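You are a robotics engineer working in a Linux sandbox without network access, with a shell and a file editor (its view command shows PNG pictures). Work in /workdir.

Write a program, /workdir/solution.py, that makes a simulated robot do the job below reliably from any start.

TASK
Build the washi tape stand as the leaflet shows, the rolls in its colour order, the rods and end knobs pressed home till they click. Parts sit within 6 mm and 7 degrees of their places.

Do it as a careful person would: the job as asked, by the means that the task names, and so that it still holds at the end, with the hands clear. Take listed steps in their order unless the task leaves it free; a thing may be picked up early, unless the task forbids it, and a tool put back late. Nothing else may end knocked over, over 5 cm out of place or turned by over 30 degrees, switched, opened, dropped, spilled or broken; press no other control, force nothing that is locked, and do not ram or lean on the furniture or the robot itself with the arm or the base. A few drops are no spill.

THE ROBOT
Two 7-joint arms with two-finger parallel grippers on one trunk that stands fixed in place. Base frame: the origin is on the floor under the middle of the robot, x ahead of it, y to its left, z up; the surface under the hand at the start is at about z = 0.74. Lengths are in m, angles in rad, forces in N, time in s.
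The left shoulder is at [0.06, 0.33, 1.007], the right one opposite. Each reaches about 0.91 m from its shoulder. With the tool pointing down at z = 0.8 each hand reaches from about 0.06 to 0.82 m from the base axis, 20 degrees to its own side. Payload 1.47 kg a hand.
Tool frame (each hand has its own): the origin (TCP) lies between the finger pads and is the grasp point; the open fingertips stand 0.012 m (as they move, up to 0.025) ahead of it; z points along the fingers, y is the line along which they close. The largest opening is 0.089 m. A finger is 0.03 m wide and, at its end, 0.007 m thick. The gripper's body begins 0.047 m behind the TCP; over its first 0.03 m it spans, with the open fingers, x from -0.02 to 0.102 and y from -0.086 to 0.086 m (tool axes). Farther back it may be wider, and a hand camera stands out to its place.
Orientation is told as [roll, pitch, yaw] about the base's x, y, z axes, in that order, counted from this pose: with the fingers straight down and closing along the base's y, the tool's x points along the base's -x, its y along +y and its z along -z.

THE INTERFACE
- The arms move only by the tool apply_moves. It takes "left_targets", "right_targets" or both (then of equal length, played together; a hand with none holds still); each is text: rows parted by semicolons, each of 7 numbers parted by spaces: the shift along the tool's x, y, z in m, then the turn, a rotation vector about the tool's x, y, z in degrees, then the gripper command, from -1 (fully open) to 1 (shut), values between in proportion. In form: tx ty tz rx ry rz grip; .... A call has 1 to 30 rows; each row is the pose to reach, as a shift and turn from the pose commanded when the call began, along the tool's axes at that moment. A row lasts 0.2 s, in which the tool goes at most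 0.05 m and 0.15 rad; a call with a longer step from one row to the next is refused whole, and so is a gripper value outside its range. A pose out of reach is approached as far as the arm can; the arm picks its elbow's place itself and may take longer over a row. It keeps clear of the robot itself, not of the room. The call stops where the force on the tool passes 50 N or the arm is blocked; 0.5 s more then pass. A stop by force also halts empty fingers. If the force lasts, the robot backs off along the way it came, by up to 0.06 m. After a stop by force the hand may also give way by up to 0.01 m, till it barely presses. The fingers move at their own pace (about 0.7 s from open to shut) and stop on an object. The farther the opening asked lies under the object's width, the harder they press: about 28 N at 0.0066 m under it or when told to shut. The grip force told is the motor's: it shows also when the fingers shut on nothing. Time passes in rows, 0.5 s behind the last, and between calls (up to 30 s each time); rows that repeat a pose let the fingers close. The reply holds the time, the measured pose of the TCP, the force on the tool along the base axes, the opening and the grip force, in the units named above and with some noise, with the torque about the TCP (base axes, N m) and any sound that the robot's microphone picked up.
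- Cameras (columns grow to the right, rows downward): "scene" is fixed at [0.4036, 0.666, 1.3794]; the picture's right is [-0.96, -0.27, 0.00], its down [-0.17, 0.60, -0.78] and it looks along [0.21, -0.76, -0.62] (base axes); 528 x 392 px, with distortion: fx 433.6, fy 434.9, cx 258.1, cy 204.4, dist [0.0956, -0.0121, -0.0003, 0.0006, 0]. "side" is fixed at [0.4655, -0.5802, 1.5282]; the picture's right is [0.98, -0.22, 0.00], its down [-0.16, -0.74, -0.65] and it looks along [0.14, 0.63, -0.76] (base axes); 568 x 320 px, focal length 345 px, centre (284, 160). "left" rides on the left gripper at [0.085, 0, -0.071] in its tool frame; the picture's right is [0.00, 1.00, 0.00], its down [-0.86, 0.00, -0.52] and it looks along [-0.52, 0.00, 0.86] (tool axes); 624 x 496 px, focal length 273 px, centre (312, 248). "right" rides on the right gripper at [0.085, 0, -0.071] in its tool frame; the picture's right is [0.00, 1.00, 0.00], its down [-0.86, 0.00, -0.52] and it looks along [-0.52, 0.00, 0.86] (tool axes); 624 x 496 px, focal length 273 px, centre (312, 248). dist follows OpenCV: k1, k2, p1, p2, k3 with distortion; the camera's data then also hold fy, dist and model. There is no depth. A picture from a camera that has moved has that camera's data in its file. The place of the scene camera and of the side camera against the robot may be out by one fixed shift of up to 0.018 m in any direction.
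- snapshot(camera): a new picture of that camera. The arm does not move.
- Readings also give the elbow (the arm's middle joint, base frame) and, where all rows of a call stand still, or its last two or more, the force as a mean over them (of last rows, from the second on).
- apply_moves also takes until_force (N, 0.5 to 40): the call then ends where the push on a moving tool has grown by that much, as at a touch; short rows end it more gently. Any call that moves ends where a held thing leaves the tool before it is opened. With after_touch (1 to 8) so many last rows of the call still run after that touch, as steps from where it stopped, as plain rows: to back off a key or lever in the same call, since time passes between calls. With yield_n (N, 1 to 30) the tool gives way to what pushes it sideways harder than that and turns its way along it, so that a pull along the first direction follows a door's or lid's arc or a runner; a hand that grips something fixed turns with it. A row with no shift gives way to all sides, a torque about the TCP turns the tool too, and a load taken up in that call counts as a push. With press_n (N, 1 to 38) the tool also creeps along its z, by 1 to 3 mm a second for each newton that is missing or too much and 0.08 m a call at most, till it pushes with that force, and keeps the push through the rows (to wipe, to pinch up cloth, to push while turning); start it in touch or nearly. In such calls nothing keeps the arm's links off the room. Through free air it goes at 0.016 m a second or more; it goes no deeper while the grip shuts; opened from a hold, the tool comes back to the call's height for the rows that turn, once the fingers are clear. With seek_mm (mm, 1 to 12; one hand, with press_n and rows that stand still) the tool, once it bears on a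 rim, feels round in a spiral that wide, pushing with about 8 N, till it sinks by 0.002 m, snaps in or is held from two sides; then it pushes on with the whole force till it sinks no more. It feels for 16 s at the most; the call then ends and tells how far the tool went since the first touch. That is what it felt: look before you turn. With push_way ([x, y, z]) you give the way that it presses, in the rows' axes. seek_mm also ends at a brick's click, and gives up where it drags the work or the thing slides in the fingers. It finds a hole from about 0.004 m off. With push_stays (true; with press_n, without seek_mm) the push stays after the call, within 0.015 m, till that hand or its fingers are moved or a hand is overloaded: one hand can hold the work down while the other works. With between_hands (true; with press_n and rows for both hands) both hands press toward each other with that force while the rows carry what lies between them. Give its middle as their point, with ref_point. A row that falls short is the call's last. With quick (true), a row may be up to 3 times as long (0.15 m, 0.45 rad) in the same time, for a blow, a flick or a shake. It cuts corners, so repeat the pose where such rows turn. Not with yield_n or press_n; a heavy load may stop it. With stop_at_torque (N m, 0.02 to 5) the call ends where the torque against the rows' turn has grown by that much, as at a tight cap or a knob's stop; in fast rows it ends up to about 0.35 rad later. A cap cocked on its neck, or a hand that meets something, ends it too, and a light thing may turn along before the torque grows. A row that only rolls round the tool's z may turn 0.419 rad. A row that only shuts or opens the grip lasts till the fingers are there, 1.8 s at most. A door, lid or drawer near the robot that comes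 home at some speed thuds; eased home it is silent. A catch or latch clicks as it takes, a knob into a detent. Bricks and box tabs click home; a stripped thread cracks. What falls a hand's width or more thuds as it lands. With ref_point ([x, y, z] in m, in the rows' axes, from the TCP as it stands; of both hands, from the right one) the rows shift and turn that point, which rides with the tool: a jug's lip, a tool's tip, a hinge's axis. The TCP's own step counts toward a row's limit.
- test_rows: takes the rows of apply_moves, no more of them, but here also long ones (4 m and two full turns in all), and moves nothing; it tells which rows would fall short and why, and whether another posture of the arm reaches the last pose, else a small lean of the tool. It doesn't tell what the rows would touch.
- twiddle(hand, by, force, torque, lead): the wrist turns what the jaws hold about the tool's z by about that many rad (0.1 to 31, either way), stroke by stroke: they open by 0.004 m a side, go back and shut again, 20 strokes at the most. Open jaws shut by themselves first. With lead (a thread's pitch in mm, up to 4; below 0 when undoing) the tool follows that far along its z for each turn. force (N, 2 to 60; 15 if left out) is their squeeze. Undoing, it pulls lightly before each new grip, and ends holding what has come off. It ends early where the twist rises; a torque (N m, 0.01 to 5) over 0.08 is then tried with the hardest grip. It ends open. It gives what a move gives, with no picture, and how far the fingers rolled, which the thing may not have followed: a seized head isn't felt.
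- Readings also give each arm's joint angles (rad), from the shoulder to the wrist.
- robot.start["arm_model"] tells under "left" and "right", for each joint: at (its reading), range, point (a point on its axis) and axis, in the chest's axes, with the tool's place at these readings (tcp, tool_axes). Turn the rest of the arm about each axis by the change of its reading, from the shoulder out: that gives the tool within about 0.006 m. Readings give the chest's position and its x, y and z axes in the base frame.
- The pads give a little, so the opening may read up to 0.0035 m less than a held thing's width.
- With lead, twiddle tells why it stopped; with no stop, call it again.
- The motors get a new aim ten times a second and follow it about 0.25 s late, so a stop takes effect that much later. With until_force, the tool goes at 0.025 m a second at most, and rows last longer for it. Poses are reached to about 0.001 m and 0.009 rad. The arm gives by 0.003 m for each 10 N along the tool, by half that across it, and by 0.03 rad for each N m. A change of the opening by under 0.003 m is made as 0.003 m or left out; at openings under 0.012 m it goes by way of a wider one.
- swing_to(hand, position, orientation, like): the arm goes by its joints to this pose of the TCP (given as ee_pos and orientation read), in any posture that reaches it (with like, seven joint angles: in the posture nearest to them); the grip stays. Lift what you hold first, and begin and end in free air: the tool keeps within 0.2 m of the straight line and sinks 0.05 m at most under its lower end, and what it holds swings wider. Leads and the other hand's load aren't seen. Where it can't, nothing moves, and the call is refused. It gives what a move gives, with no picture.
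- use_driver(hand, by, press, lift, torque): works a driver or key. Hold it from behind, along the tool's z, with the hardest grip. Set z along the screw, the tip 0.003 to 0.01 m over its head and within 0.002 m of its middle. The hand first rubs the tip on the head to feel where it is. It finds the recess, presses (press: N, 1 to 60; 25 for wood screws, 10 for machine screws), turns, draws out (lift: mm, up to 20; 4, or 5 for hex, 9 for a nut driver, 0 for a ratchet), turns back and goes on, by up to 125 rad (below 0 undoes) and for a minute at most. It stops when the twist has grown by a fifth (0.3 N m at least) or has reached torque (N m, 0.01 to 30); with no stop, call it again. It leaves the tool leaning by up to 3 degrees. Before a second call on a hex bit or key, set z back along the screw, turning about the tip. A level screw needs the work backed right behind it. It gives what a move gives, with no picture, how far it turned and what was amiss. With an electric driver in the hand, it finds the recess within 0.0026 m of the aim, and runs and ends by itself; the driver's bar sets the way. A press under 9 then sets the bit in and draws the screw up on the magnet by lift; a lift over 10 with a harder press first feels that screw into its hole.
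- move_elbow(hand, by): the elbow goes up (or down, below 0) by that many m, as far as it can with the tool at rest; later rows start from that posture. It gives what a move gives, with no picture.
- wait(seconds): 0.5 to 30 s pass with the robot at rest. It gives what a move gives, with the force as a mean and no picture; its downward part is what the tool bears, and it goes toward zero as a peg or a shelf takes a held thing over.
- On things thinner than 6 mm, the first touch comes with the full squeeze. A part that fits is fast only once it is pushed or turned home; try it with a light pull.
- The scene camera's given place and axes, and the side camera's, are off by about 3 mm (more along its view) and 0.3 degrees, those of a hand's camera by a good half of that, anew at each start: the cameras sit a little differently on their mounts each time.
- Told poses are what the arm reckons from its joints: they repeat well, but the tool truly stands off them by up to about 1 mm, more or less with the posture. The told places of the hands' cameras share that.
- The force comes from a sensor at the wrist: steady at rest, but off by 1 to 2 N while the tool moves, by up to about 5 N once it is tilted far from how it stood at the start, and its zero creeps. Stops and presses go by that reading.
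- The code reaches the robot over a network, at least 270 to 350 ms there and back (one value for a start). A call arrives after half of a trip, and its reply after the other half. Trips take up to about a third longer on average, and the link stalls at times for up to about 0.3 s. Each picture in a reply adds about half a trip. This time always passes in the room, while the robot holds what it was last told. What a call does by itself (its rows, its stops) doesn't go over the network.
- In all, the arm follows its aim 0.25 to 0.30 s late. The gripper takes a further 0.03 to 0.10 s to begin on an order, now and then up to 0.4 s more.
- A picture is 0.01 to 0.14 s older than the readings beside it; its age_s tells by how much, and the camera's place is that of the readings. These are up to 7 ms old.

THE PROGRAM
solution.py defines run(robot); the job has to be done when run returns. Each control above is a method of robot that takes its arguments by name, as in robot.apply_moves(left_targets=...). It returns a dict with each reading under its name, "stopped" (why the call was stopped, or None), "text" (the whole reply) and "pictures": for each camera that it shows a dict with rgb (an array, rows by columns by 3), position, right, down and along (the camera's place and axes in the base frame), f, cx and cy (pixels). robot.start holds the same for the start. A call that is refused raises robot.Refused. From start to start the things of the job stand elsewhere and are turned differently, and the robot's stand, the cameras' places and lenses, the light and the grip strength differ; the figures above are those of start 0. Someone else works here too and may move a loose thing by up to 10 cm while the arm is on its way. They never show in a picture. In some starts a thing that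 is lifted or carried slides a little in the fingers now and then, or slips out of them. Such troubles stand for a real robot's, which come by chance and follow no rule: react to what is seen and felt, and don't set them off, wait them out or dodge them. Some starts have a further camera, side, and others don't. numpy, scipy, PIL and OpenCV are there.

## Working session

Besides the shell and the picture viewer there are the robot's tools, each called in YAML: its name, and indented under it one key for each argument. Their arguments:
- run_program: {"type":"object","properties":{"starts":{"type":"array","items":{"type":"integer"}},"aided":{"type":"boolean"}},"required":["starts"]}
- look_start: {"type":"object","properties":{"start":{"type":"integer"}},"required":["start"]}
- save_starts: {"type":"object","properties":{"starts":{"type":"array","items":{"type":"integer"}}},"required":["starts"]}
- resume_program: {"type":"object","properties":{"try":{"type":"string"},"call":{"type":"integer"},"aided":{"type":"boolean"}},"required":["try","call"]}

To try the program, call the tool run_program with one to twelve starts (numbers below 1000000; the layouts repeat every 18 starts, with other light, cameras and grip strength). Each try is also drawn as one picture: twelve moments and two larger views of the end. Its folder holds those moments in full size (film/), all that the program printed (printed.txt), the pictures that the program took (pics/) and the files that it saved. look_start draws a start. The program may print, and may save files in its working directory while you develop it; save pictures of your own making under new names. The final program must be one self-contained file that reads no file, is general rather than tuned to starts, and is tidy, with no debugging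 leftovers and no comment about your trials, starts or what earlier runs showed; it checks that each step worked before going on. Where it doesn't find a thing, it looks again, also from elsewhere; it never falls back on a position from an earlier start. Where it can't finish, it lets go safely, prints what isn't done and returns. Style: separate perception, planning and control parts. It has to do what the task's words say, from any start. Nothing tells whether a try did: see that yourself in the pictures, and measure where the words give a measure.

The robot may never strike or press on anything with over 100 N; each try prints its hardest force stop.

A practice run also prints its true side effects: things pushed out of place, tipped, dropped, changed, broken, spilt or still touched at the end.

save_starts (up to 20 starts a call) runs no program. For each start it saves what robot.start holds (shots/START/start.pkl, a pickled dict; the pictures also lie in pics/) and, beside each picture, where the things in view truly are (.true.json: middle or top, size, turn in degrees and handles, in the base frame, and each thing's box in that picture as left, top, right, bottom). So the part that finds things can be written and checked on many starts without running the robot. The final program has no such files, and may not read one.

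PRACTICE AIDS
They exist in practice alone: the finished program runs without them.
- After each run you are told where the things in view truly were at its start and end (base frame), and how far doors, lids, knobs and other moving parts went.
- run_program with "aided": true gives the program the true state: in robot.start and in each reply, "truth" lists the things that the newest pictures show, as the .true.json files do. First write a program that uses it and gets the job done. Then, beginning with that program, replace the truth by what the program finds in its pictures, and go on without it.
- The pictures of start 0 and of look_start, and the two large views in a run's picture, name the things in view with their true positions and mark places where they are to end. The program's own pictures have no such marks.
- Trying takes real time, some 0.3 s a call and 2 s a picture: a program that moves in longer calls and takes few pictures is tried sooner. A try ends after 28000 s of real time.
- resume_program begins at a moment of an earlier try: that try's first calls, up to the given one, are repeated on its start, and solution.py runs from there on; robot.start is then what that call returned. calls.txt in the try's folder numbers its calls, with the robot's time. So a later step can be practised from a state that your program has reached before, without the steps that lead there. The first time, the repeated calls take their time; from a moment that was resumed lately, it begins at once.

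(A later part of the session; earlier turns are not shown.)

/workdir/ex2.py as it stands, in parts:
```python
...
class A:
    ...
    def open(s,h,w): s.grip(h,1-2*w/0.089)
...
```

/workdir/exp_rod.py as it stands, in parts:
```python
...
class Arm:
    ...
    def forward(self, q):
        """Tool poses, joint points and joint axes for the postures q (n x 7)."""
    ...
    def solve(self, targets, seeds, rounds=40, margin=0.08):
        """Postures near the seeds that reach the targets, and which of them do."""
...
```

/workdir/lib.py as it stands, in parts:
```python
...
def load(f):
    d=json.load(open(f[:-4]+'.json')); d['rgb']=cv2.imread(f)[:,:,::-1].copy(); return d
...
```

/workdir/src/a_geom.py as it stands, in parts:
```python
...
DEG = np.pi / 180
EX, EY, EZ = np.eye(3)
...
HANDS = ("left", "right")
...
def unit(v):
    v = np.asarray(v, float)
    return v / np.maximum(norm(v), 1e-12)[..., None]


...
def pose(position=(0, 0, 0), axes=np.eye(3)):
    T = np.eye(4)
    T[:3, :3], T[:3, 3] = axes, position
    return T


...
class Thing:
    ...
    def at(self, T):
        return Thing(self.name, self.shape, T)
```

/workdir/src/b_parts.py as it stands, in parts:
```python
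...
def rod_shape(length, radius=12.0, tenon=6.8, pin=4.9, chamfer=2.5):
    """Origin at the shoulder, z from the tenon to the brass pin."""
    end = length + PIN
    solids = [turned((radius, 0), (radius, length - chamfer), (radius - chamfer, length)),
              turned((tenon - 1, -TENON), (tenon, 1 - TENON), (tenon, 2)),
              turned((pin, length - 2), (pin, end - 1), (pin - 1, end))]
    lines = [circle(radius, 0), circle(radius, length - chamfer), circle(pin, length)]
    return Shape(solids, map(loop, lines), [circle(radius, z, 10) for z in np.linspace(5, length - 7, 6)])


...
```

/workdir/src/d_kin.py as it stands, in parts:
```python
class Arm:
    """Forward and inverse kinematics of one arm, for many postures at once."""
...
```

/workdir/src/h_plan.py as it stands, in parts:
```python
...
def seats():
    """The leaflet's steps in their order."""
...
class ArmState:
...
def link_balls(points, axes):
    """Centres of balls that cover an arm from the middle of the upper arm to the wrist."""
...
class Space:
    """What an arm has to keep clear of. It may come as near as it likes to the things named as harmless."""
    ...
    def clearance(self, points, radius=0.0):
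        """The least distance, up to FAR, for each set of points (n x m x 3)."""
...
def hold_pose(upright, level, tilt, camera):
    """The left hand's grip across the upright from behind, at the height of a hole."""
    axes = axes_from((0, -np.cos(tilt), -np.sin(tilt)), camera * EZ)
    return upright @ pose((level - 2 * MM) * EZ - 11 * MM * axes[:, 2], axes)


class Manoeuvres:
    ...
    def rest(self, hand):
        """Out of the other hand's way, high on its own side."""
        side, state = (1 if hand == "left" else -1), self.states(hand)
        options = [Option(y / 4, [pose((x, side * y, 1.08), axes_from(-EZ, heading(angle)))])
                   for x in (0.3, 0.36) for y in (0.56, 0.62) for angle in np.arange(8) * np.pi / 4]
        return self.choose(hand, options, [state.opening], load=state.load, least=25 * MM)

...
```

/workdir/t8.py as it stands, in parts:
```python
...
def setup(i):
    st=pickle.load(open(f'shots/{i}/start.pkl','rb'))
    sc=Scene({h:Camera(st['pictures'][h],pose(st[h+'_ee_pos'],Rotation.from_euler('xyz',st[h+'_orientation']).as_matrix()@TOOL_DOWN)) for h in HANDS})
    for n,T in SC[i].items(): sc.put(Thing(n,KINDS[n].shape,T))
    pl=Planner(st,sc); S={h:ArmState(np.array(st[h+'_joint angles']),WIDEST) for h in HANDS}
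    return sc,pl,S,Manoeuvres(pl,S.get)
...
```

```bash
cd /workdir; cat src/h_plan.py
```

```text
# ======================================================================================
# Planning: grasps and seats
# ======================================================================================

@dataclass
class Grasp:
    """The tool's pose in a part's frame. Grasps of one style are set into the stand alike."""
    tool: np.ndarray
    width: float
    cost: float
    style: tuple


def corner_grasp(corner, z, x, width, cost, style=()):
    """The grasp in which the fingers' lowest corner (mm) comes to lie at the given point of the part."""
    axes = axes_from(z, x)
    reach = fingertip_z(width * MM) * axes[:, 2] + corner[3] * 15 * MM * axes[:, 0]
    return Grasp(pose(np.array(corner[:3]) * MM - reach, axes), width * MM, cost, style)


def disc_grasps(foot, width):
    """From above at 45 degrees: turned over, the hand then looks along the part's axis and stays above the base."""
    return [corner_grasp((0, 0, foot + lift, -1), (1, 0, -1), EZ, width, cost) for lift, cost in ((1.8, 0), (4.5, 1))]


def rod_grasps(stations):
    """Across the rod, the camera on the side of the pin, square to it or leaning toward the pin."""
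    return [corner_grasp((-10, 0, station + 12 * (lean > 0), lean > 0), (-np.cos(lean * DEG), 0, -np.sin(lean * DEG)),
                         EZ, 24, cost + extra, (lean, station))
            for lean, cost in ((0, 0.0), (15, 0.1), (28, 0.3)) for station, extra in stations]


def upright_grasps():
    """Across the width; best leaning toward the top with the camera below, where it sees foot and slot."""
    ways = ((45, -1, 0.0), (30, -1, 0.3), (15, -1, 0.8), (0, 1, 1.5), (12, 1, 1.7))
    return [corner_grasp((0, 6, station, -camera * (lean > 0)), (0, np.cos(lean * DEG), -np.sin(lean * DEG)),
                         camera * EZ, 50, cost + abs(station - 85) / 80, (lean, camera, station))
            for lean, camera, cost in ways for station in (65, 85, 105, 125)]


GRASPS = {ROLL: disc_grasps(-ROLL_WIDTH / 2, 44), KNOB: disc_grasps(0, 33.6), UPRIGHT: upright_grasps(),
          RODS["long rod"]: rod_grasps(((50, 0.0), (66, 0.1), (36, 0.3))),
          RODS["short rod"]: rod_grasps(((26, 0.0), (21, 0.2), (31, 0.2)))}


def equal_poses(thing):
    """The poses that a part may be said to have without moving, as it is round, each with a cost."""
    T = thing.pose
    if thing.shape is UPRIGHT:
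        return [(T, 0.0)]
    if thing.shape is ROLL and T[2, 2] < 0:
        T = T @ pose(axes=rot(np.pi * EX))
    if abs(T[2, 2]) < 0.7:
        T = pose(T[:3, 3], axes_from(T[:3, 2], EZ))
        return [(T @ spin(angle * DEG), abs(angle) / 40) for angle in (0, -15, 15, -30, 30)]
    return [(T @ spin(angle), 0.0) for angle in np.arange(24) * 15 * DEG]


@dataclass
class Seat:
    """Where a part goes: its pose in the frame of the part that takes it. It goes in along its own -z."""
    part: str
    host: str
    place: np.ndarray
    depth: float
    level: float = None
    snaps: bool = False


def seats():
    """The leaflet's steps in their order."""
    steps = [Seat("upright", "base", pose((0, SLOT_PLACE * MM, (BASE_HEIGHT - SLOT_DEPTH) * MM)), SLOT_DEPTH * MM)]
    for rod, height in HOLE_HEIGHT.items():
        steps.append(Seat(rod, "upright", pose((0, -8 * MM, height * MM), axes_from(-EY, EZ)), TENON * MM, height * MM, True))
    for rod, colours in (("long rod", LONG_ORDER), ("short rod", SHORT_ORDER)):
        for colour in colours:
            depth = ROLL_WIDTH + (1.5 if colour == colours[-1] else 9)
            place = pose((0, 0, (ROD_LENGTH[rod] - depth + ROLL_WIDTH / 2) * MM)) @ spin(np.pi)
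            steps.append(Seat(colour, rod, place, depth * MM))
    for knob, rod in zip(KNOBS, ("short rod", "long rod")):
        place = pose((0, 0, ROD_LENGTH[rod] * MM)) @ spin(np.pi)
        steps.append(Seat(knob, rod, place, PIN * MM, HOLE_HEIGHT[rod] * MM, True))
    return steps


# ======================================================================================
# Planning: room to move
# ======================================================================================

FAR = 40 * MM
LINK_RADIUS = 0.058


@dataclass
class ArmState:
    posture: np.ndarray
    opening: float
    load: Thing = None


@lru_cache(maxsize=None)
def hull_points(shape):
    """Points all over a shape, closer together on its small solids."""
    points = []
    for solid in shape.solids:
        spacing = np.clip(solid.radius / 4.5, 5 * MM, 16 * MM)
        spread = [solid.corners]
        for triangle in solid.corners[ConvexHull(solid.corners).simplices]:
            n = int(np.ceil(norm(triangle - np.roll(triangle, 1, 0)).max() / spacing))
            spread.append(np.array([(i, j, n - i - j) for i in range(n + 1) for j in range(n + 1 - i)]) @ triangle / n)
        spread = np.vstack(spread)
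        keep = np.unique(np.round(spread / spacing), axis=0, return_index=True)[1]
        points += [spread[keep]] + [solid.corners] * (not solid.smooth)
    return np.vstack(points)


def tool_points(opening, load=None):
    points = hull_points(hand_shape(opening))
    return points if load is None else np.vstack([points, apply(load.pose, hull_points(load.shape))])


def link_balls(points, axes):
    """Centres of balls that cover an arm from the middle of the upper arm to the wrist."""
    balls = [points[:, 1] + share * (points[:, 2] - points[:, 1]) for share in (0.65, 0.82, 1.0)]
    balls += [points[:, 3] + side * axes[:, 3] for side in (-0.02, 0.02)]
    balls += [points[:, 4] - back * axes[:, 4] for back in np.arange(1, 7) * 0.05]
    balls += [points[:, 5] + side * axes[:, 5] for side in (-0.025, 0.025)]
    return np.stack(balls, 1)


class Space:
    """What an arm has to keep clear of. It may come as near as it likes to the things named as harmless."""

    def __init__(self, things, balls, harmless=()):
        self.balls, self.solids = balls, []
        for thing in things:
            for solid in thing.shape.solids:
                corners = apply(thing.pose, solid.corners)
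                self.solids.append((inverse(thing.pose), solid, corners.min(0), corners.max(0),
                                    thing.shape.margin, thing.name in harmless))

    def clearance(self, points, radius=0.0):
        """The least distance, up to FAR, for each set of points (n x m x 3)."""
        least, reach = np.full(len(points), FAR), FAR + radius
        lowest, highest = points.min(1) - reach, points.max(1) + reach
        for back, solid, low, high, margin, harmless in self.solids:
            sets = np.flatnonzero((highest > low).all(1) & (lowest < high).all(1))
            beyond = np.maximum(np.maximum(low - points[sets], points[sets] - high), 0)
            row, column = np.nonzero(beyond.max(2, initial=0) < reach)
            distance = solid.distance(apply(back, points[sets[row], column]))
            distance = np.where(distance > 0, np.maximum(distance, norm(beyond[row, column])), distance)
            distance -= radius + margin
            np.minimum.at(least, sets[row], np.where(harmless & (distance > 0.5 * MM), FAR, distance))
        for ball in self.balls:
            sets = np.flatnonzero((highest + LINK_RADIUS > ball).all(1) & (lowest - LINK_RADIUS < ball).all(1))
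            least[sets] = np.minimum(least[sets], norm(points[sets] - ball).min(1, initial=1) - LINK_RADIUS - radius)
        return least

    def tool_clearance(self, poses, points):
        poses = np.reshape(poses, (-1, 4, 4))
        return np.concatenate([self.clearance(points @ part[:, :3, :3].transpose(0, 2, 1) + part[:, None, :3, 3])
                               for part in np.array_split(poses, len(poses) // 200 + 1)])


@dataclass
class Option:
    """Poses that the tool is to pass in straight lines; the arm swings to the first."""
    cost: float
    poses: list
    note: object = None
    posture: np.ndarray = None


class Planner:
    def __init__(self, start, scene):
        self.arms, self.scene = {hand: Arm(start, hand) for hand in HANDS}, scene
        self.random = np.random.default_rng(0)

    def space(self, hand, partner, ignore=(), harmless=()):
        """The room as one arm finds it while the other arm is in the given state."""
        tool, points, axes = self.arms[other(hand)].forward(partner.posture)
        things = [thing for name, thing in self.scene.things.items() if name not in ignore]
        things.append(Thing("hand", hand_shape(partner.opening), tool[0]))
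        if partner.load is not None:
            things.append(partner.load.at(tool[0] @ partner.load.pose))
        things += [Thing("table", TABLE, pose((0, 0, TABLE_Z))), Thing("clutter", CLUTTER, self.scene["board"].pose)]
        columns = [arm.points[0] - down * EZ for arm in self.arms.values() for down in (0.02, 0.1, 0.18)]
        return Space(things, np.vstack([link_balls(points, axes)[0], columns]), (*harmless, "clutter"))

    def link_clearance(self, hand, postures, space):
        return space.clearance(link_balls(*self.arms[hand].forward(postures)[1:]), LINK_RADIUS)

    def choose(self, hand, options, space, points, now, least=2.0 * MM):
        """The cheapest option that is clear and within easy reach, with the posture to begin it in; or None."""
        if not options:
            return None
        poses = np.array([option.poses for option in options])
        clear = space.tool_clearance(poses, points).reshape(len(options), -1).min(1)
        costs = np.array([option.cost for option in options]) + 12 * MM / np.maximum(clear, least)
        near = norm(poses[:, :, :3, 3] - 0.247 * poses[:, :, :3, 2] - self.arms[hand].points[0]).max(1) < 0.72
        order = [index for index in np.argsort(costs) if clear[index] > least and near[index]]
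        best = None
        for first in range(0, len(order), 30):
            batch = np.array(order[first:first + 30])
            if best is not None and costs[batch[0]] + 0.5 > best.cost:
                break
            postures, efforts = self.postures(hand, poses[batch], space, now)
            k = (costs[batch] + efforts).argmin()
            if costs[batch[k]] + efforts[k] < (np.inf if best is None else best.cost):
                best = replace(options[batch[k]], cost=costs[batch[k]] + efforts[k], posture=postures[k])
        return best

    def postures(self, hand, paths, space, now, tries=14):
        """For each path of poses, the easiest posture to begin it in and its effort (infinite where there is none)."""
        arm, paths = self.arms[hand], np.repeat(paths, tries, 0)
        seeds = self.random.uniform((-0.6, -0.7, -0.7, 1.0, -1.8, 0.2, -3), (0.6, 0.7, 0.7, 2.6, 1.8, 1.8, 3), (len(paths), 7))
        reach = paths[:, 0, :3, 3] - arm.points[0]
        seeds[:, 0] += np.arctan2(reach[:, 1], reach[:, 0])
        seeds[::tries] = now
        first, good = arm.solve(paths[:, 0], seeds)
        effort = 0.04 * np.abs(first - now).sum(1) + 0.25 * np.abs(first[:, 2]) + 0.08 * np.abs(first[:, 4])
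        strain, q = np.zeros(len(paths)), first
        for step in range(paths.shape[1]):
            before, (q, reached) = q, arm.solve(paths[:, step], q, rounds=12)
            agility, room, clear = arm.agility(q), arm.room(q), self.link_clearance(hand, q, space)
            good &= reached & (np.abs(q - before).max(1) < 0.9) & (agility > 0.035) & (room > 0.15) & (clear > 12 * MM)
            good &= (q[:, 3] < 2.8) & (np.abs(q[:, 1]) < 1.4) & (np.abs(q[:, 2]) < 1.7)
            strain = np.maximum(strain, 0.08 / np.maximum(agility, 0.01) + 2 * np.maximum(0.5 - room, 0) + 1 - clear / FAR)
        effort = np.where(good, effort + strain, np.inf).reshape(-1, tries)
        return first.reshape(-1, tries, 7)[np.arange(len(effort)), effort.argmin(1)], effort.min(1)

    def route(self, hand, start, goal, space, points):
        """Postures to swing through, the goal last, so that all keeps clear; or None."""
        arm = self.arms[hand]

        def measure(postures):
            tools = arm.forward(postures)[0]
            return tools[:, :3, 3], np.minimum(space.tool_clearance(tools, points), self.link_clearance(hand, postures, space))

        ends, at_ends = measure(np.array([start, goal]))

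        def is_clear(postures):
            places, clear = measure(postures)
            return clear >= np.minimum((at_ends - 2 * MM + 0.1 * norm(places[:, None] - ends)).min(1), 28 * MM)

        def is_open(a, b):
            return is_clear(np.linspace(a, b, int(np.abs(a - b) @ (35, 35, 25, 25, 15, 15, 7)) + 3)).all()

        if is_open(start, goal):
            return self.swings(hand, start, goal)
        for spread in (0.15, 0.4, 0.7):
            vias = self.detours(hand, start, goal, spread)
            nodes = np.vstack([start, goal, vias[is_clear(vias)]])
            lengths, checked = norm((nodes[:, None] - nodes) * (2, 2, 1.5, 1.5, 1, 1, 0.5)) + 0.4, set()
            for _ in range(120):
                previous, path = dijkstra(lengths, indices=0, return_predecessors=True)[1], [1]
                if previous[1] < 0:
                    break
                while path[0] != 0:
                    path.insert(0, previous[path[0]])
                for a, b in zip(path, path[1:]):
                    if (a, b) not in checked and not is_open(nodes[a], nodes[b]):
                        lengths[a, b] = lengths[b, a] = 0
                        break
                    checked.add((a, b))
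                else:
                    return [q for a, b in zip(path, path[1:]) for q in self.swings(hand, nodes[a], nodes[b])]
        return None

    def detours(self, hand, start, goal, spread, count=50):
        """Postures above and beside the direct way."""
        arm = self.arms[hand]
        shares = np.concatenate([np.repeat([0, 1], 6), self.random.random(count)])[:, None]
        seeds = start + shares * (goal - start)
        seeds[12:] += spread * self.random.normal(size=(count, 7))
        targets = arm.forward(seeds)[0]
        targets[:, :3, 3] += self.random.uniform((-0.06, -0.04, 0.02), (0.02, 0.04, 0.1 + 0.2 * spread), (len(seeds), 3))
        postures, reached = arm.solve(targets, seeds, margin=0.2)
        return postures[reached & (postures[:, 3] < 2.8) & (arm.agility(postures) > 0.03)]

    def swings(self, hand, a, b):
        """The way from posture a to b in pieces along which the tool stays near a straight line."""
        places = self.arms[hand].forward(np.linspace(a, b, 15))[0][:, :3, 3]
        bulge = norm(places - np.linspace(places[0], places[-1], 15)).max()
        sag = min(places[0, 2], places[-1, 2]) - places[:, 2].min()
        if bulge < 0.1 and sag < 0.025 and np.abs(a - b)[:6].max() < 1.5 and abs(a[6] - b[6]) < 2.6:
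            return [b]
        return self.swings(hand, a, (a + b) / 2) + self.swings(hand, (a + b) / 2, b)


# ======================================================================================
# Planning: manoeuvres
# ======================================================================================

STANDOFF = 0.07
SUPPORTS = ("board", "table", "holder")


def backed(tool, distance):
    return shifted(tool, -distance * tool[:3, 2])


def pick_path(tool):
    return [backed(tool, back) for back in (STANDOFF, 0.045, 0.025, 0.01, 0)] + [shifted(tool, up * EZ) for up in (0.02, 0.06)]


def seat_path(seat, goal, load):
    """From the pose that shows both the part and its seat, to the seat, and away again."""
    tool, out = goal @ inverse(load), goal[:3, 2]
    clear = shifted(tool, (seat.depth + 18 * MM) * out)
    lookout = shifted(clear, {"base": 0.012, "upright": 0.012}.get(seat.host, 0.036) * EZ)
    return [lookout, clear, shifted(tool, seat.depth * out), tool, backed(tool, 0.02), backed(tool, STANDOFF)]


def hold_pose(upright, level, tilt, camera):
    """The left hand's grip across the upright from behind, at the height of a hole."""
    axes = axes_from((0, -np.cos(tilt), -np.sin(tilt)), camera * EZ)
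    return upright @ pose((level - 2 * MM) * EZ - 11 * MM * axes[:, 2], axes)


class Manoeuvres:
    """Chooses how a hand is to look, pick, lay down, hold or seat. `states` gives each arm's present state."""

    def __init__(self, planner, states):
        self.planner, self.scene, self.states = planner, planner.scene, states

    def choose(self, hand, options, openings, partner=None, load=None, ignore=(), harmless=(), least=2.0 * MM):
        space = self.planner.space(hand, partner or self.states(other(hand)), ignore, harmless)
        points = np.vstack([tool_points(opening, load) for opening in openings])
        return self.planner.choose(hand, options, space, points, self.states(hand).posture, least)

    def rest(self, hand):
        """Out of the other hand's way, high on its own side."""
        side, state = (1 if hand == "left" else -1), self.states(hand)
        options = [Option(y / 4, [pose((x, side * y, 1.08), axes_from(-EZ, heading(angle)))])
                   for x in (0.3, 0.36) for y in (0.56, 0.62) for angle in np.arange(8) * np.pi / 4]
        return self.choose(hand, options, [state.opening], load=state.load, least=25 * MM)

    def look(self, hand, point, bearing=0.0, distance=0.3):
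        """The camera on a point, from above and looking about along the bearing."""
        mount, options = self.scene.cameras[hand].mount, []
        for slant, veer, roll, extra in product((22, 8, 36), (0, -30, 30, -60, 60), (0, 180, 90, -90), (0, 0.06)):
            along = np.sin(slant * DEG) * heading(bearing + veer * DEG) - np.cos(slant * DEG) * EZ
            axes = axes_from(along, heading(bearing + (veer + roll + 90) * DEG))
            camera = pose(point - (distance + extra) * along, axes)
            options.append(Option(abs(slant - 22) / 30 + abs(veer) / 60 + 8 * extra, [camera @ inverse(mount)]))
        return self.choose(hand, options, [WIDEST], least=25 * MM)

    def pick(self, hand, thing, grasps, partner=None, poses=None):
        """A way to take the thing; its note is (the thing's pose as grasped, the grasp, the opening to come in with)."""
        for spare in (14 * MM, 6 * MM):
            opening = grasps[0].width + spare
            options = [Option(cost + grasp.cost, pick_path(T @ grasp.tool), (T, grasp, opening))
                       for T, cost in poses or equal_poses(thing) for grasp in grasps]
            plan = self.choose(hand, options, (opening, grasps[0].width), partner, ignore=[thing.name], harmless=SUPPORTS)
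            if plan is not None:
                return plan
        return None

    def hold(self, upright, level):
        """The left hand on the upright; the note is (tilt, side of the camera)."""
        options = [Option(abs(tilt - 45) / 30 + 0.3 * (camera > 0),
                          [backed(hold_pose(upright, level, tilt * DEG, camera), back) for back in (STANDOFF, 0.03, 0)],
                          (tilt * DEG, camera)) for tilt in (45, 35, 55) for camera in (-1, 1)]
        return self.choose("left", options, (0.07, 0.05), ignore=[*self.scene.mounted[1:]], partner=self.parked("right"))

    def parked(self, hand):
        """A state in which the arm is in nobody's way."""
        return ArmState(np.array([1.2 if hand == "left" else -1.2, -0.3, 0, 1.5, 0, 1.2, 0]), WIDEST)

    def seat(self, seat, load, width, partner):
        """A way to set the held part into its seat; the note is its turn about its own axis."""
        place = self.scene[seat.host].pose @ seat.place
        turns = (0,) if seat.host == "base" else (0, -12, 12, -24, 24, -36, 36)
        options = [Option(abs(turn) / 40, seat_path(seat, place @ spin(turn * DEG), load), turn * DEG) for turn in turns]
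        return self.choose("right", options, (width, width + 12 * MM), partner, ignore=[seat.part],
                           harmless=(*self.scene.mounted, "hand"))

    def free_spots(self, name):
        """Places on the board with room all round, away from the stand's rods, those nearest the right arm first."""
        board, stand = self.scene["board"], inverse(self.scene["base"].pose)
        spots = apply(board.pose, grid(np.arange(-0.11, 0.111, 0.02), np.arange(-0.28, 0.281, 0.02), [0]))
        room = np.min([solid.distance(apply(inverse(thing.pose), spots + 10 * MM * EZ))
                       for thing in self.scene.apart_from(name) for solid in thing.shape.solids], 0)
        room -= norm(apply(KINDS[name].stances[0].rest, KINDS[name].shape.corners)[:, :2]).max()
        local = apply(stand, spots)
        costs = 0.02 / np.clip(room, 1e-4, 0.05) + 2 * norm(spots - (0.4, -0.15, BOARD_Z)) + 1.0 * (np.abs(local[:, 0]) < 0.09)
        chosen = []
        for index in np.argsort(costs):
            if room[index] > 8 * MM and all(norm(spots[index] - spot) > 0.035 for spot, _ in chosen):
                chosen.append((spots[index], costs[index]))
        return chosen[:16]

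    def lay_down(self, hand, load, width, wanted=lambda thing: True):
        """A way to lay the held part on a free spot where it is as wanted; the note is its pose there."""
        rest, options = KINDS[load.name].stances[0].rest, []
        for (spot, cost), angle in product(self.free_spots(load.name), np.arange(12) * 30 * DEG):
            T = pose(spot + 1.0 * MM * EZ) @ spin(angle) @ rest
            options.append(Option(cost, pick_path(T @ inverse(load.pose))[::-1], T))
        for _ in range(12):
            plan = self.choose(hand, options, (width, width + 12 * MM), ignore=[load.name], harmless=SUPPORTS)
            if plan is None or wanted(load.at(plan.note)):
                return plan
            alike = 0.01 if load.shape is UPRIGHT else np.pi
            options = [option for option in options if gap(option.note, plan.note)[1] > alike
                       or norm(apply(option.note, load.shape.centre) - apply(plan.note, load.shape.centre)) > 0.05]
        return None
```

```bash
cd /workdir; cat lib.py t8.py t9.py
```

```text
import glob,json,pickle,sys,time
exec(''.join(open(f).read() for f in sorted(glob.glob('/workdir/src/*.py'))))
np.set_printoptions(precision=4,suppress=True,linewidth=200)
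def load(f):
    d=json.load(open(f[:-4]+'.json')); d['rgb']=cv2.imread(f)[:,:,::-1].copy(); return d
def told(p): return pose(p['position'],axes_from(np.array(p['along']),np.array(p['right'])))
def survey(i): return pickle.load(open(f'/workdir/data/survey{i}.pkl','rb'))
def draw(view,things,others=(),scale=3,crop=True,pad=25,gamma=0.75,match=False):
    im=(255*(np.clip(view.rgb,0,255)/255)**gamma).astype(np.uint8)[:,:,::-1]
    im=cv2.resize(im,None,fx=scale,fy=scale,interpolation=cv2.INTER_CUBIC).copy(); allp=[]
    for t in things:
        P,N=view.outline(t,[o for o in others if o is not t])
        if not len(P): continue
        uv,_=view.project(apply(t.pose,P)); allp.append(uv)
        for u in uv: cv2.circle(im,(int(u[0]*scale),int(u[1]*scale)),1 if scale>2 else 0,(0,0,255),-1)
    if crop and allp:
        a=np.vstack(allp); lo=np.maximum((a.min(0)-pad)*scale,0).astype(int); hi=((a.max(0)+pad)*scale).astype(int)
        im=im[lo[1]:hi[1],lo[0]:hi[0]]
    return im
def sheet(ims,out,width=1600):
    rows=[[]];w=0
    for im in ims:
        if w+im.shape[1]>width and rows[-1]: rows.append([]);w=0
        rows[-1].append(im);w+=im.shape[1]
    H=sum(max(i.shape[0] for i in r) for r in rows); W=max(sum(i.shape[1] for i in r) for r in rows)
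    M=np.zeros((H,W,3),np.uint8);y=0
    for r in rows:
        x=0
        for im in r: M[y:y+im.shape[0],x:x+im.shape[1]]=im; x+=im.shape[1]
        y+=max(i.shape[0] for i in r)
    cv2.imwrite(out,M)
from lib import *
SC=pickle.load(open('data/scenes.pkl','rb'))
def setup(i):
    st=pickle.load(open(f'shots/{i}/start.pkl','rb'))
    sc=Scene({h:Camera(st['pictures'][h],pose(st[h+'_ee_pos'],Rotation.from_euler('xyz',st[h+'_orientation']).as_matrix()@TOOL_DOWN)) for h in HANDS})
    for n,T in SC[i].items(): sc.put(Thing(n,KINDS[n].shape,T))
    pl=Planner(st,sc); S={h:ArmState(np.array(st[h+'_joint angles']),WIDEST) for h in HANDS}
    return sc,pl,S,Manoeuvres(pl,S.get)
if __name__=='__main__':
  for i in map(int,sys.argv[1:]):
    t0=time.time(); sc,pl,S,M=setup(i); out=[]
    for h in HANDS:
        r=M.rest(h); S[h]=ArmState(r.posture,WIDEST)
    for n in LOOSE_PARTS:
        t=sc[n]; p=M.pick('right',t,GRASPS[t.shape]); tag='R'
        if p is None: p=M.pick('left',t,GRASPS[t.shape]); tag='L'
        out.append('%s:%s'%(n[:3],'XXX' if p is None else '%s%.1f%s'%(tag,p.cost,'n' if p.note[2]-p.note[1].width<0.01 else '')))
    print(i,'b',sc['base'].pose[:2,3].round(2),' '.join(out),'t=%.0f'%(time.time()-t0))
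    out=[]; held=None
    for s in seats():
        t=sc[s.part]
        if s.level: 
            hp=M.hold(sc['upright'].pose,s.level); out.append('H%s'%('XXX' if hp is None else '%.1f/%d/%d'%(hp.cost,round(hp.note[0]/DEG),hp.note[1])))
            if hp: q=pl.arms['left'].solve(hp.poses[-1],hp.posture)[0][0]; held=ArmState(q,0.05)
        if s.part in LONG_ORDER[1:]+SHORT_ORDER[1:]: sc.put(t.at(sc[s.host].pose@s.place)); sc.mounted.append(s.part); continue
        r=[M.seat(s,inverse(g.tool),g.width,held or S['left']) for g in GRASPS[t.shape]]
        out.append(s.part[:3]+':'+','.join('x' if p is None else '%.1f'%p.cost+('(%d)'%round(p.note/DEG) if p.note else '') for p in r))
        sc.put(t.at(sc[s.host].pose@s.place)); sc.mounted.append(s.part)
    print('    ',' '.join(out),'t=%.0f'%(time.time()-t0))
from t8 import *
sc,pl,S,M=setup(10)
for h in HANDS: S[h]=ArmState(M.rest(h).posture,WIDEST)
print(S)
s=seats()[0]; sc.put(sc['upright'].at(sc['base'].pose@s.place)); sc.mounted.append('upright'); del sc.things['long rod']
sp=pl.space('left',M.parked('right'),['upright'])
for level in (0.058,0.123):
  for tilt in (25,35,45,55):
    for cam in (-1,1):
        P=[backed(hold_pose(sc['upright'].pose,level,tilt*DEG,cam),b) for b in (0.07,0.03,0)]
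        c=sp.tool_clearance(P,tool_points(0.07)); q,e=pl.postures('left',np.array([P]),sp,S['left'].posture,tries=60)
        print(level,tilt,cam,(c/MM).round(1),e.round(2),q[0].round(2),pl.link_clearance('left',q,sp), pl.arms['left'].agility(q))
print(len(tool_points(0.07)))
```

```bash
cd /workdir; cat > t9.py <<'EOF'
from t8 import *
sc,pl,S,M=setup(10)
for h in HANDS: S[h]=ArmState(M.rest(h).posture,WIDEST)
s=seats()[0]; sc.put(sc['upright'].at(sc['base'].pose@s.place)); sc.mounted.append('upright'); del sc.things['long rod']
arm=pl.arms['left']
print('base',sc['base'].pose[:3,3], 'shoulder',arm.points)
for level in (0.058,0.123):
  for tilt in (35,45,55):
    for cam in (-1,):
        P=hold_pose(sc['upright'].pose,level,tilt*DEG,cam)
        for seed in ([0.19,0.08,0.18,2.37,1.21,0.79,1.02],[-0.43,0.06,0.69,2.44,1.14,0.81,0.92],[0.8,0.2,-0.5,2.3,1.2,1.2,1.0]):
            q,ok=arm.solve(P,seed)
            T,p,a=arm.forward(q); balls=link_balls(p,a)[0]
            res={}
            things=list(sc.things.values())+[Thing("table", TABLE, pose((0, 0, TABLE_Z))), Thing("clutter", CLUTTER, sc["board"].pose)]
            for t in things:
                c=Space([t],np.zeros((0,3))).clearance(balls[:,None],LINK_RADIUS)
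                if c.min()<0.02: res[t.name]=(int(c.argmin()),round(c.min()*1000))
            cols=np.array([ar.points[0]-d*EZ for ar in pl.arms.values() for d in (0.02,0.1,0.18)])
            c=Space([],cols).clearance(balls[:,None],LINK_RADIUS); res['col']=(int(c.argmin()),round(c.min()*1000))
            print(level,tilt,cam,ok,q[0].round(2),res)
print(balls)
EOF
python3 t9.py
```

```text
base [ 0.4523 -0.      0.7462] shoulder [[0.06   0.3299 1.0069]
 [0.06   0.3299 1.0069]
 [0.0455 0.3379 1.2994]
 [0.0902 0.3105 1.3024]
 [0.3893 0.1278 1.2837]
 [0.3893 0.1278 1.2837]
 [0.4542 0.0882 1.1866]]
0.058 35 -1 [ True] [0.14 0.28 0.17 2.37 1.48 0.86 0.6 ] {'board': (10, -61), 'leaflet': (10, -28), 'holder': (9, -29), 'orange': (9, 20), 'short rod': (10, 3), 'table': (10, -53), 'col': (0, 40)}
0.058 35 -1 [ True] [-0.4   0.36  0.73  2.38  1.37  0.69  0.63] {'board': (10, -56), 'leaflet': (10, -9), 'base': (10, -11), 'holder': (9, -20), 'orange': (9, -2), 'short rod': (10, -43), 'table': (10, -47), 'col': (0, 40)}
0.058 35 -1 [ True] [ 0.76  0.31 -0.48  2.37  1.57  1.03  0.59] {'board': (10, -45), 'leaflet': (10, -42), 'holder': (9, -19), 'table': (10, -50), 'col': (0, 40)}
0.058 45 -1 [ True] [0.2  0.23 0.2  2.37 1.34 0.69 0.8 ] {'board': (10, -33), 'leaflet': (10, -10), 'base': (10, -4), 'holder': (10, -3), 'short rod': (10, -43), 'table': (10, -24), 'col': (0, 40)}
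0.058 45 -1 [ True] [-0.34  0.3   0.76  2.38  1.23  0.56  0.85] {'board': (10, -31), 'leaflet': (10, 9), 'base': (10, -44), 'upright': (10, -9), 'orange': (9, 9), 'short rod': (10, -49), 'table': (10, -22), 'col': (0, 40)}
0.058 45 -1 [ True] [ 0.84  0.25 -0.48  2.36  1.44  0.83  0.77] {'board': (10, -27), 'leaflet': (10, -26), 'holder': (10, -3), 'short rod': (10, -4), 'table': (10, -21), 'col': (0, 40)}
0.058 55 -1 [ True] [0.26 0.19 0.22 2.37 1.11 0.56 1.07] {'board': (10, -15), 'leaflet': (10, 8), 'base': (10, -32), 'upright': (9, -12), 'short rod': (10, -39), 'table': (10, -6), 'col': (0, 40)}
0.058 55 -1 [ True] [-0.26  0.25  0.76  2.39  0.96  0.45  1.16] {'board': (10, -18), 'base': (10, -46), 'upright': (9, -36), 'orange': (10, 18), 'short rod': (10, -30), 'table': (10, -9), 'col': (0, 40)}
0.058 55 -1 [ True] [ 0.93  0.22 -0.47  2.35  1.23  0.67  1.01] {'board': (10, -10), 'leaflet': (10, -9), 'base': (10, -3), 'upright': (8, 15), 'short rod': (10, -30), 'table': (10, -1), 'col': (0, 40)}
0.123 35 -1 [ True] [0.14 0.1  0.16 2.4  1.38 0.91 0.79] {'leaflet': (10, -14), 'col': (0, 40)}
0.123 35 -1 [ True] [-0.41  0.13  0.72  2.4   1.34  0.85  0.8 ] {'leaflet': (10, -7), 'col': (0, 40)}
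0.123 35 -1 [ True] [ 0.8   0.11 -0.52  2.4   1.42  0.97  0.78] {'leaflet': (10, -19), 'col': (0, 40)}
0.123 45 -1 [ True] [0.19 0.05 0.18 2.39 1.2  0.77 1.  ] {'leaflet': (10, 4), 'col': (0, 40)}
0.123 45 -1 [ True] [-0.36  0.07  0.75  2.39  1.17  0.74  1.02] {'leaflet': (10, 8), 'col': (0, 40)}
0.123 45 -1 [ True] [ 0.88  0.06 -0.51  2.39  1.23  0.8   0.99] {'leaflet': (10, 0), 'col': (0, 40)}
0.123 55 -1 [ True] [0.24 0.03 0.21 2.37 0.95 0.68 1.27] {'leaflet': (10, 20), 'upright': (9, 11), 'col': (0, 40)}
0.123 55 -1 [ True] [-0.32  0.04  0.78  2.37  0.93  0.66  1.28] {'upright': (9, 7), 'col': (0, 40)}
0.123 55 -1 [ True] [ 0.95  0.03 -0.5   2.37  0.97  0.69  1.26] {'leaflet': (10, 18), 'upright': (9, 15), 'col': (0, 40)}
[[0.0635 0.325  1.1972]
 [0.0645 0.3237 1.247 ]
 [0.0654 0.3223 1.2997]
 [0.1042 0.2816 1.298 ]
 [0.1214 0.3177 1.2986]
 [0.406  0.1637 1.0626]
 [0.4368 0.1496 1.0258]
 [0.4677 0.1355 0.9891]
 [0.4985 0.1214 0.9523]
 [0.5294 0.1073 0.9156]
 [0.5602 0.0932 0.8789]
 [0.3827 0.1584 1.1131]
 [0.3676 0.1972 1.0855]]
```

```bash
cd /workdir; ls runs v | head -80; ls runs/016* | head; cat dev.py | head -80
```

```text
runs:
002_start2
003_start10
004_start10
005_start10
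006_start10
007_start10
008_start10
009_start10
010_start10
011_start10
012_start10
013_start10
014_start10
015_start10
016_start10
017_start10
018_start0
018_start1
018_start2
018_start3
018_start4
018_start5
018_start6
018_start7
018_start8
019_start10
019_start11
019_start12
019_start13
019_start14
019_start15
019_start16
019_start17
019_start5
019_start7
019_start9
020_start10
020_start3

v:
a.png
b.png
l006.png
l013.png
l015.png
m_scene0.png
m_scene1.png
m_scene2.png
calls.txt
film
film.png
pics
printed.txt
solution.py
import json,cv2,numpy as np
def load(f):
    d=json.load(open(f[:-4]+'.json')); 
    for k in ('position','right','down','along','dist'):
        if k in d: d[k]=np.array(d[k],float)
    d['rgb']=cv2.imread(f)[:,:,::-1].copy(); return d
def proj(c,P):
    Q=np.asarray(P,float)-c['position']; z=Q@c['along']
    return np.stack([c['cx']+c['f']*(Q@c['right'])/z,c['cy']+c.get('fy',c['f'])*(Q@c['down'])/z],-1)
def rect(c,o,u,v,hw,hh,res=0.0002,grid=0.005):
    a=np.arange(-hw,hw,res); b=np.arange(-hh,hh,res)
    P=np.array(o)+a[None,:,None]*np.array(u)+b[:,None,None]*np.array(v)
    uv=proj(c,P).astype(np.float32)-0.5
    im=cv2.remap(c['rgb'],uv[...,0],uv[...,1],cv2.INTER_CUBIC)[:,:,::-1].copy()
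    if grid:
        for k in range(-40,41):
            x=int(round((k*grid+hw)/res)); y=int(round((k*grid+hh)/res))
            L=12 if k%2==0 else 6
            cv2.line(im,(x,0),(x,L),(0,0,255),1); cv2.line(im,(0,y),(L,y),(0,0,255),1)
            if k%2==0:
                cv2.putText(im,str(int(round(k*grid*1000))),(x-8,24),0,0.35,(0,255,255),1); cv2.putText(im,str(int(round(k*grid*1000))),(14,y+4),0,0.35,(0,255,255),1)
            for j in range(-40,41,2):
                if k%2==0: cv2.circle(im,(x,int(round((j*grid+hh)/res))),1,(0,0,255),-1)
    return im
```

```bash
cd /workdir; python3 - <<'EOF'
import re
s=open('src/h_plan.py').read()
s=s.replace("balls += [points[:, 4] - back * axes[:, 4] for back in np.arange(1, 7) * 0.05]","balls += [points[:, 4] + back * axes[:, 4] for back in np.arange(1, 7) * 0.05]")
open('src/h_plan.py','w').write(s)
EOF
python3 t9.py | tail -32; python3 -c "
from lib import *
for h in HANDS:
  for i in (0,5,10):
    st=pickle.load(open(f'shots/{i}/start.pkl','rb')); a=Arm(st,h); print(h,i,a.axes[4],unit(a.points[3]-a.points[4]),a.low,a.high)
"
```

```text
 [0.4542 0.0882 1.1866]]
0.058 35 -1 [ True] [0.14 0.28 0.17 2.37 1.48 0.86 0.6 ] {'col': (0, 40)}
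0.058 35 -1 [ True] [-0.4   0.36  0.73  2.38  1.37  0.69  0.63] {'col': (0, 40)}
0.058 35 -1 [ True] [ 0.76  0.31 -0.48  2.37  1.57  1.03  0.59] {'col': (0, 40)}
0.058 45 -1 [ True] [0.2  0.23 0.2  2.37 1.34 0.69 0.8 ] {'col': (0, 40)}
0.058 45 -1 [ True] [-0.34  0.3   0.76  2.38  1.23  0.56  0.85] {'col': (0, 40)}
0.058 45 -1 [ True] [ 0.84  0.25 -0.48  2.36  1.44  0.83  0.77] {'col': (0, 40)}
0.058 55 -1 [ True] [0.26 0.19 0.22 2.37 1.11 0.56 1.07] {'col': (0, 40)}
0.058 55 -1 [ True] [-0.26  0.25  0.76  2.39  0.96  0.45  1.16] {'col': (0, 40)}
0.058 55 -1 [ True] [ 0.93  0.22 -0.47  2.35  1.23  0.67  1.01] {'col': (0, 40)}
0.123 35 -1 [ True] [0.14 0.1  0.16 2.4  1.38 0.91 0.79] {'col': (0, 40)}
0.123 35 -1 [ True] [-0.41  0.13  0.72  2.4   1.34  0.85  0.8 ] {'col': (0, 40)}
0.123 35 -1 [ True] [ 0.8   0.11 -0.52  2.4   1.42  0.97  0.78] {'col': (0, 40)}
0.123 45 -1 [ True] [0.19 0.05 0.18 2.39 1.2  0.77 1.  ] {'col': (0, 40)}
0.123 45 -1 [ True] [-0.36  0.07  0.75  2.39  1.17  0.74  1.02] {'col': (0, 40)}
0.123 45 -1 [ True] [ 0.88  0.06 -0.51  2.39  1.23  0.8   0.99] {'col': (0, 40)}
0.123 55 -1 [ True] [0.24 0.03 0.21 2.37 0.95 0.68 1.27] {'col': (0, 40)}
0.123 55 -1 [ True] [-0.32  0.04  0.78  2.37  0.93  0.66  1.28] {'col': (0, 40)}
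0.123 55 -1 [ True] [ 0.95  0.03 -0.5   2.37  0.97  0.69  1.26] {'col': (0, 40)}
[[0.0635 0.325  1.1972]
 [0.0645 0.3237 1.247 ]
 [0.0654 0.3223 1.2997]
 [0.1042 0.2816 1.298 ]
 [0.1214 0.3177 1.2986]
 [0.3443 0.1919 1.136 ]
 [0.3135 0.206  1.1728]
 [0.2826 0.2201 1.2095]
 [0.2518 0.2342 1.2462]
 [0.2209 0.2483 1.283 ]
 [0.1901 0.2625 1.3197]
 [0.3827 0.1584 1.1131]
 [0.3676 0.1972 1.0855]]
left 0 [-0.7632  0.6454  0.0318] [-0.7749  0.6041 -0.186 ] [-3.0543 -2.0246 -3.0543 -0.0524 -3.0543 -1.6581 -3.0543] [3.0543 2.0595 3.0543 3.1591 3.0543 3.1067 3.0543]
left 5 [-0.8209  0.5181  0.2402] [-0.881   0.4721  0.0313] [-3.0543 -2.0246 -3.0543 -0.0524 -3.0543 -1.6581 -3.0543] [3.0543 2.0595 3.0543 3.1591 3.0543 3.1067 3.0543]
left 10 [-0.8213  0.5013  0.2725] [-0.8521  0.5206  0.0533] [-3.0543 -2.0246 -3.0543 -0.0524 -3.0543 -1.6581 -3.0543] [3.0543 2.0595 3.0543 3.1591 3.0543 3.1067 3.0543]
right 0 [ 0.7369  0.5789 -0.3491] [-0.8114 -0.5673  0.1404] [-3.0543 -2.0246 -3.0543 -0.0524 -3.0543 -1.6581 -3.0543] [3.0543 2.0595 3.0543 3.1591 3.0543 3.1067 3.0543]
right 5 [ 0.7441  0.659  -0.1096] [-0.8025 -0.5895 -0.0928] [-3.0543 -2.0246 -3.0543 -0.0524 -3.0543 -1.6581 -3.0543] [3.0543 2.0595 3.0543 3.1591 3.0543 3.1067 3.0543]
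right 10 [ 0.8199  0.5655 -0.0893] [-0.8969 -0.4361 -0.0738] [-3.0543 -2.0246 -3.0543 -0.0524 -3.0543 -1.6581 -3.0543] [3.0543 2.0595 3.0543 3.1591 3.0543 3.1067 3.0543]
```

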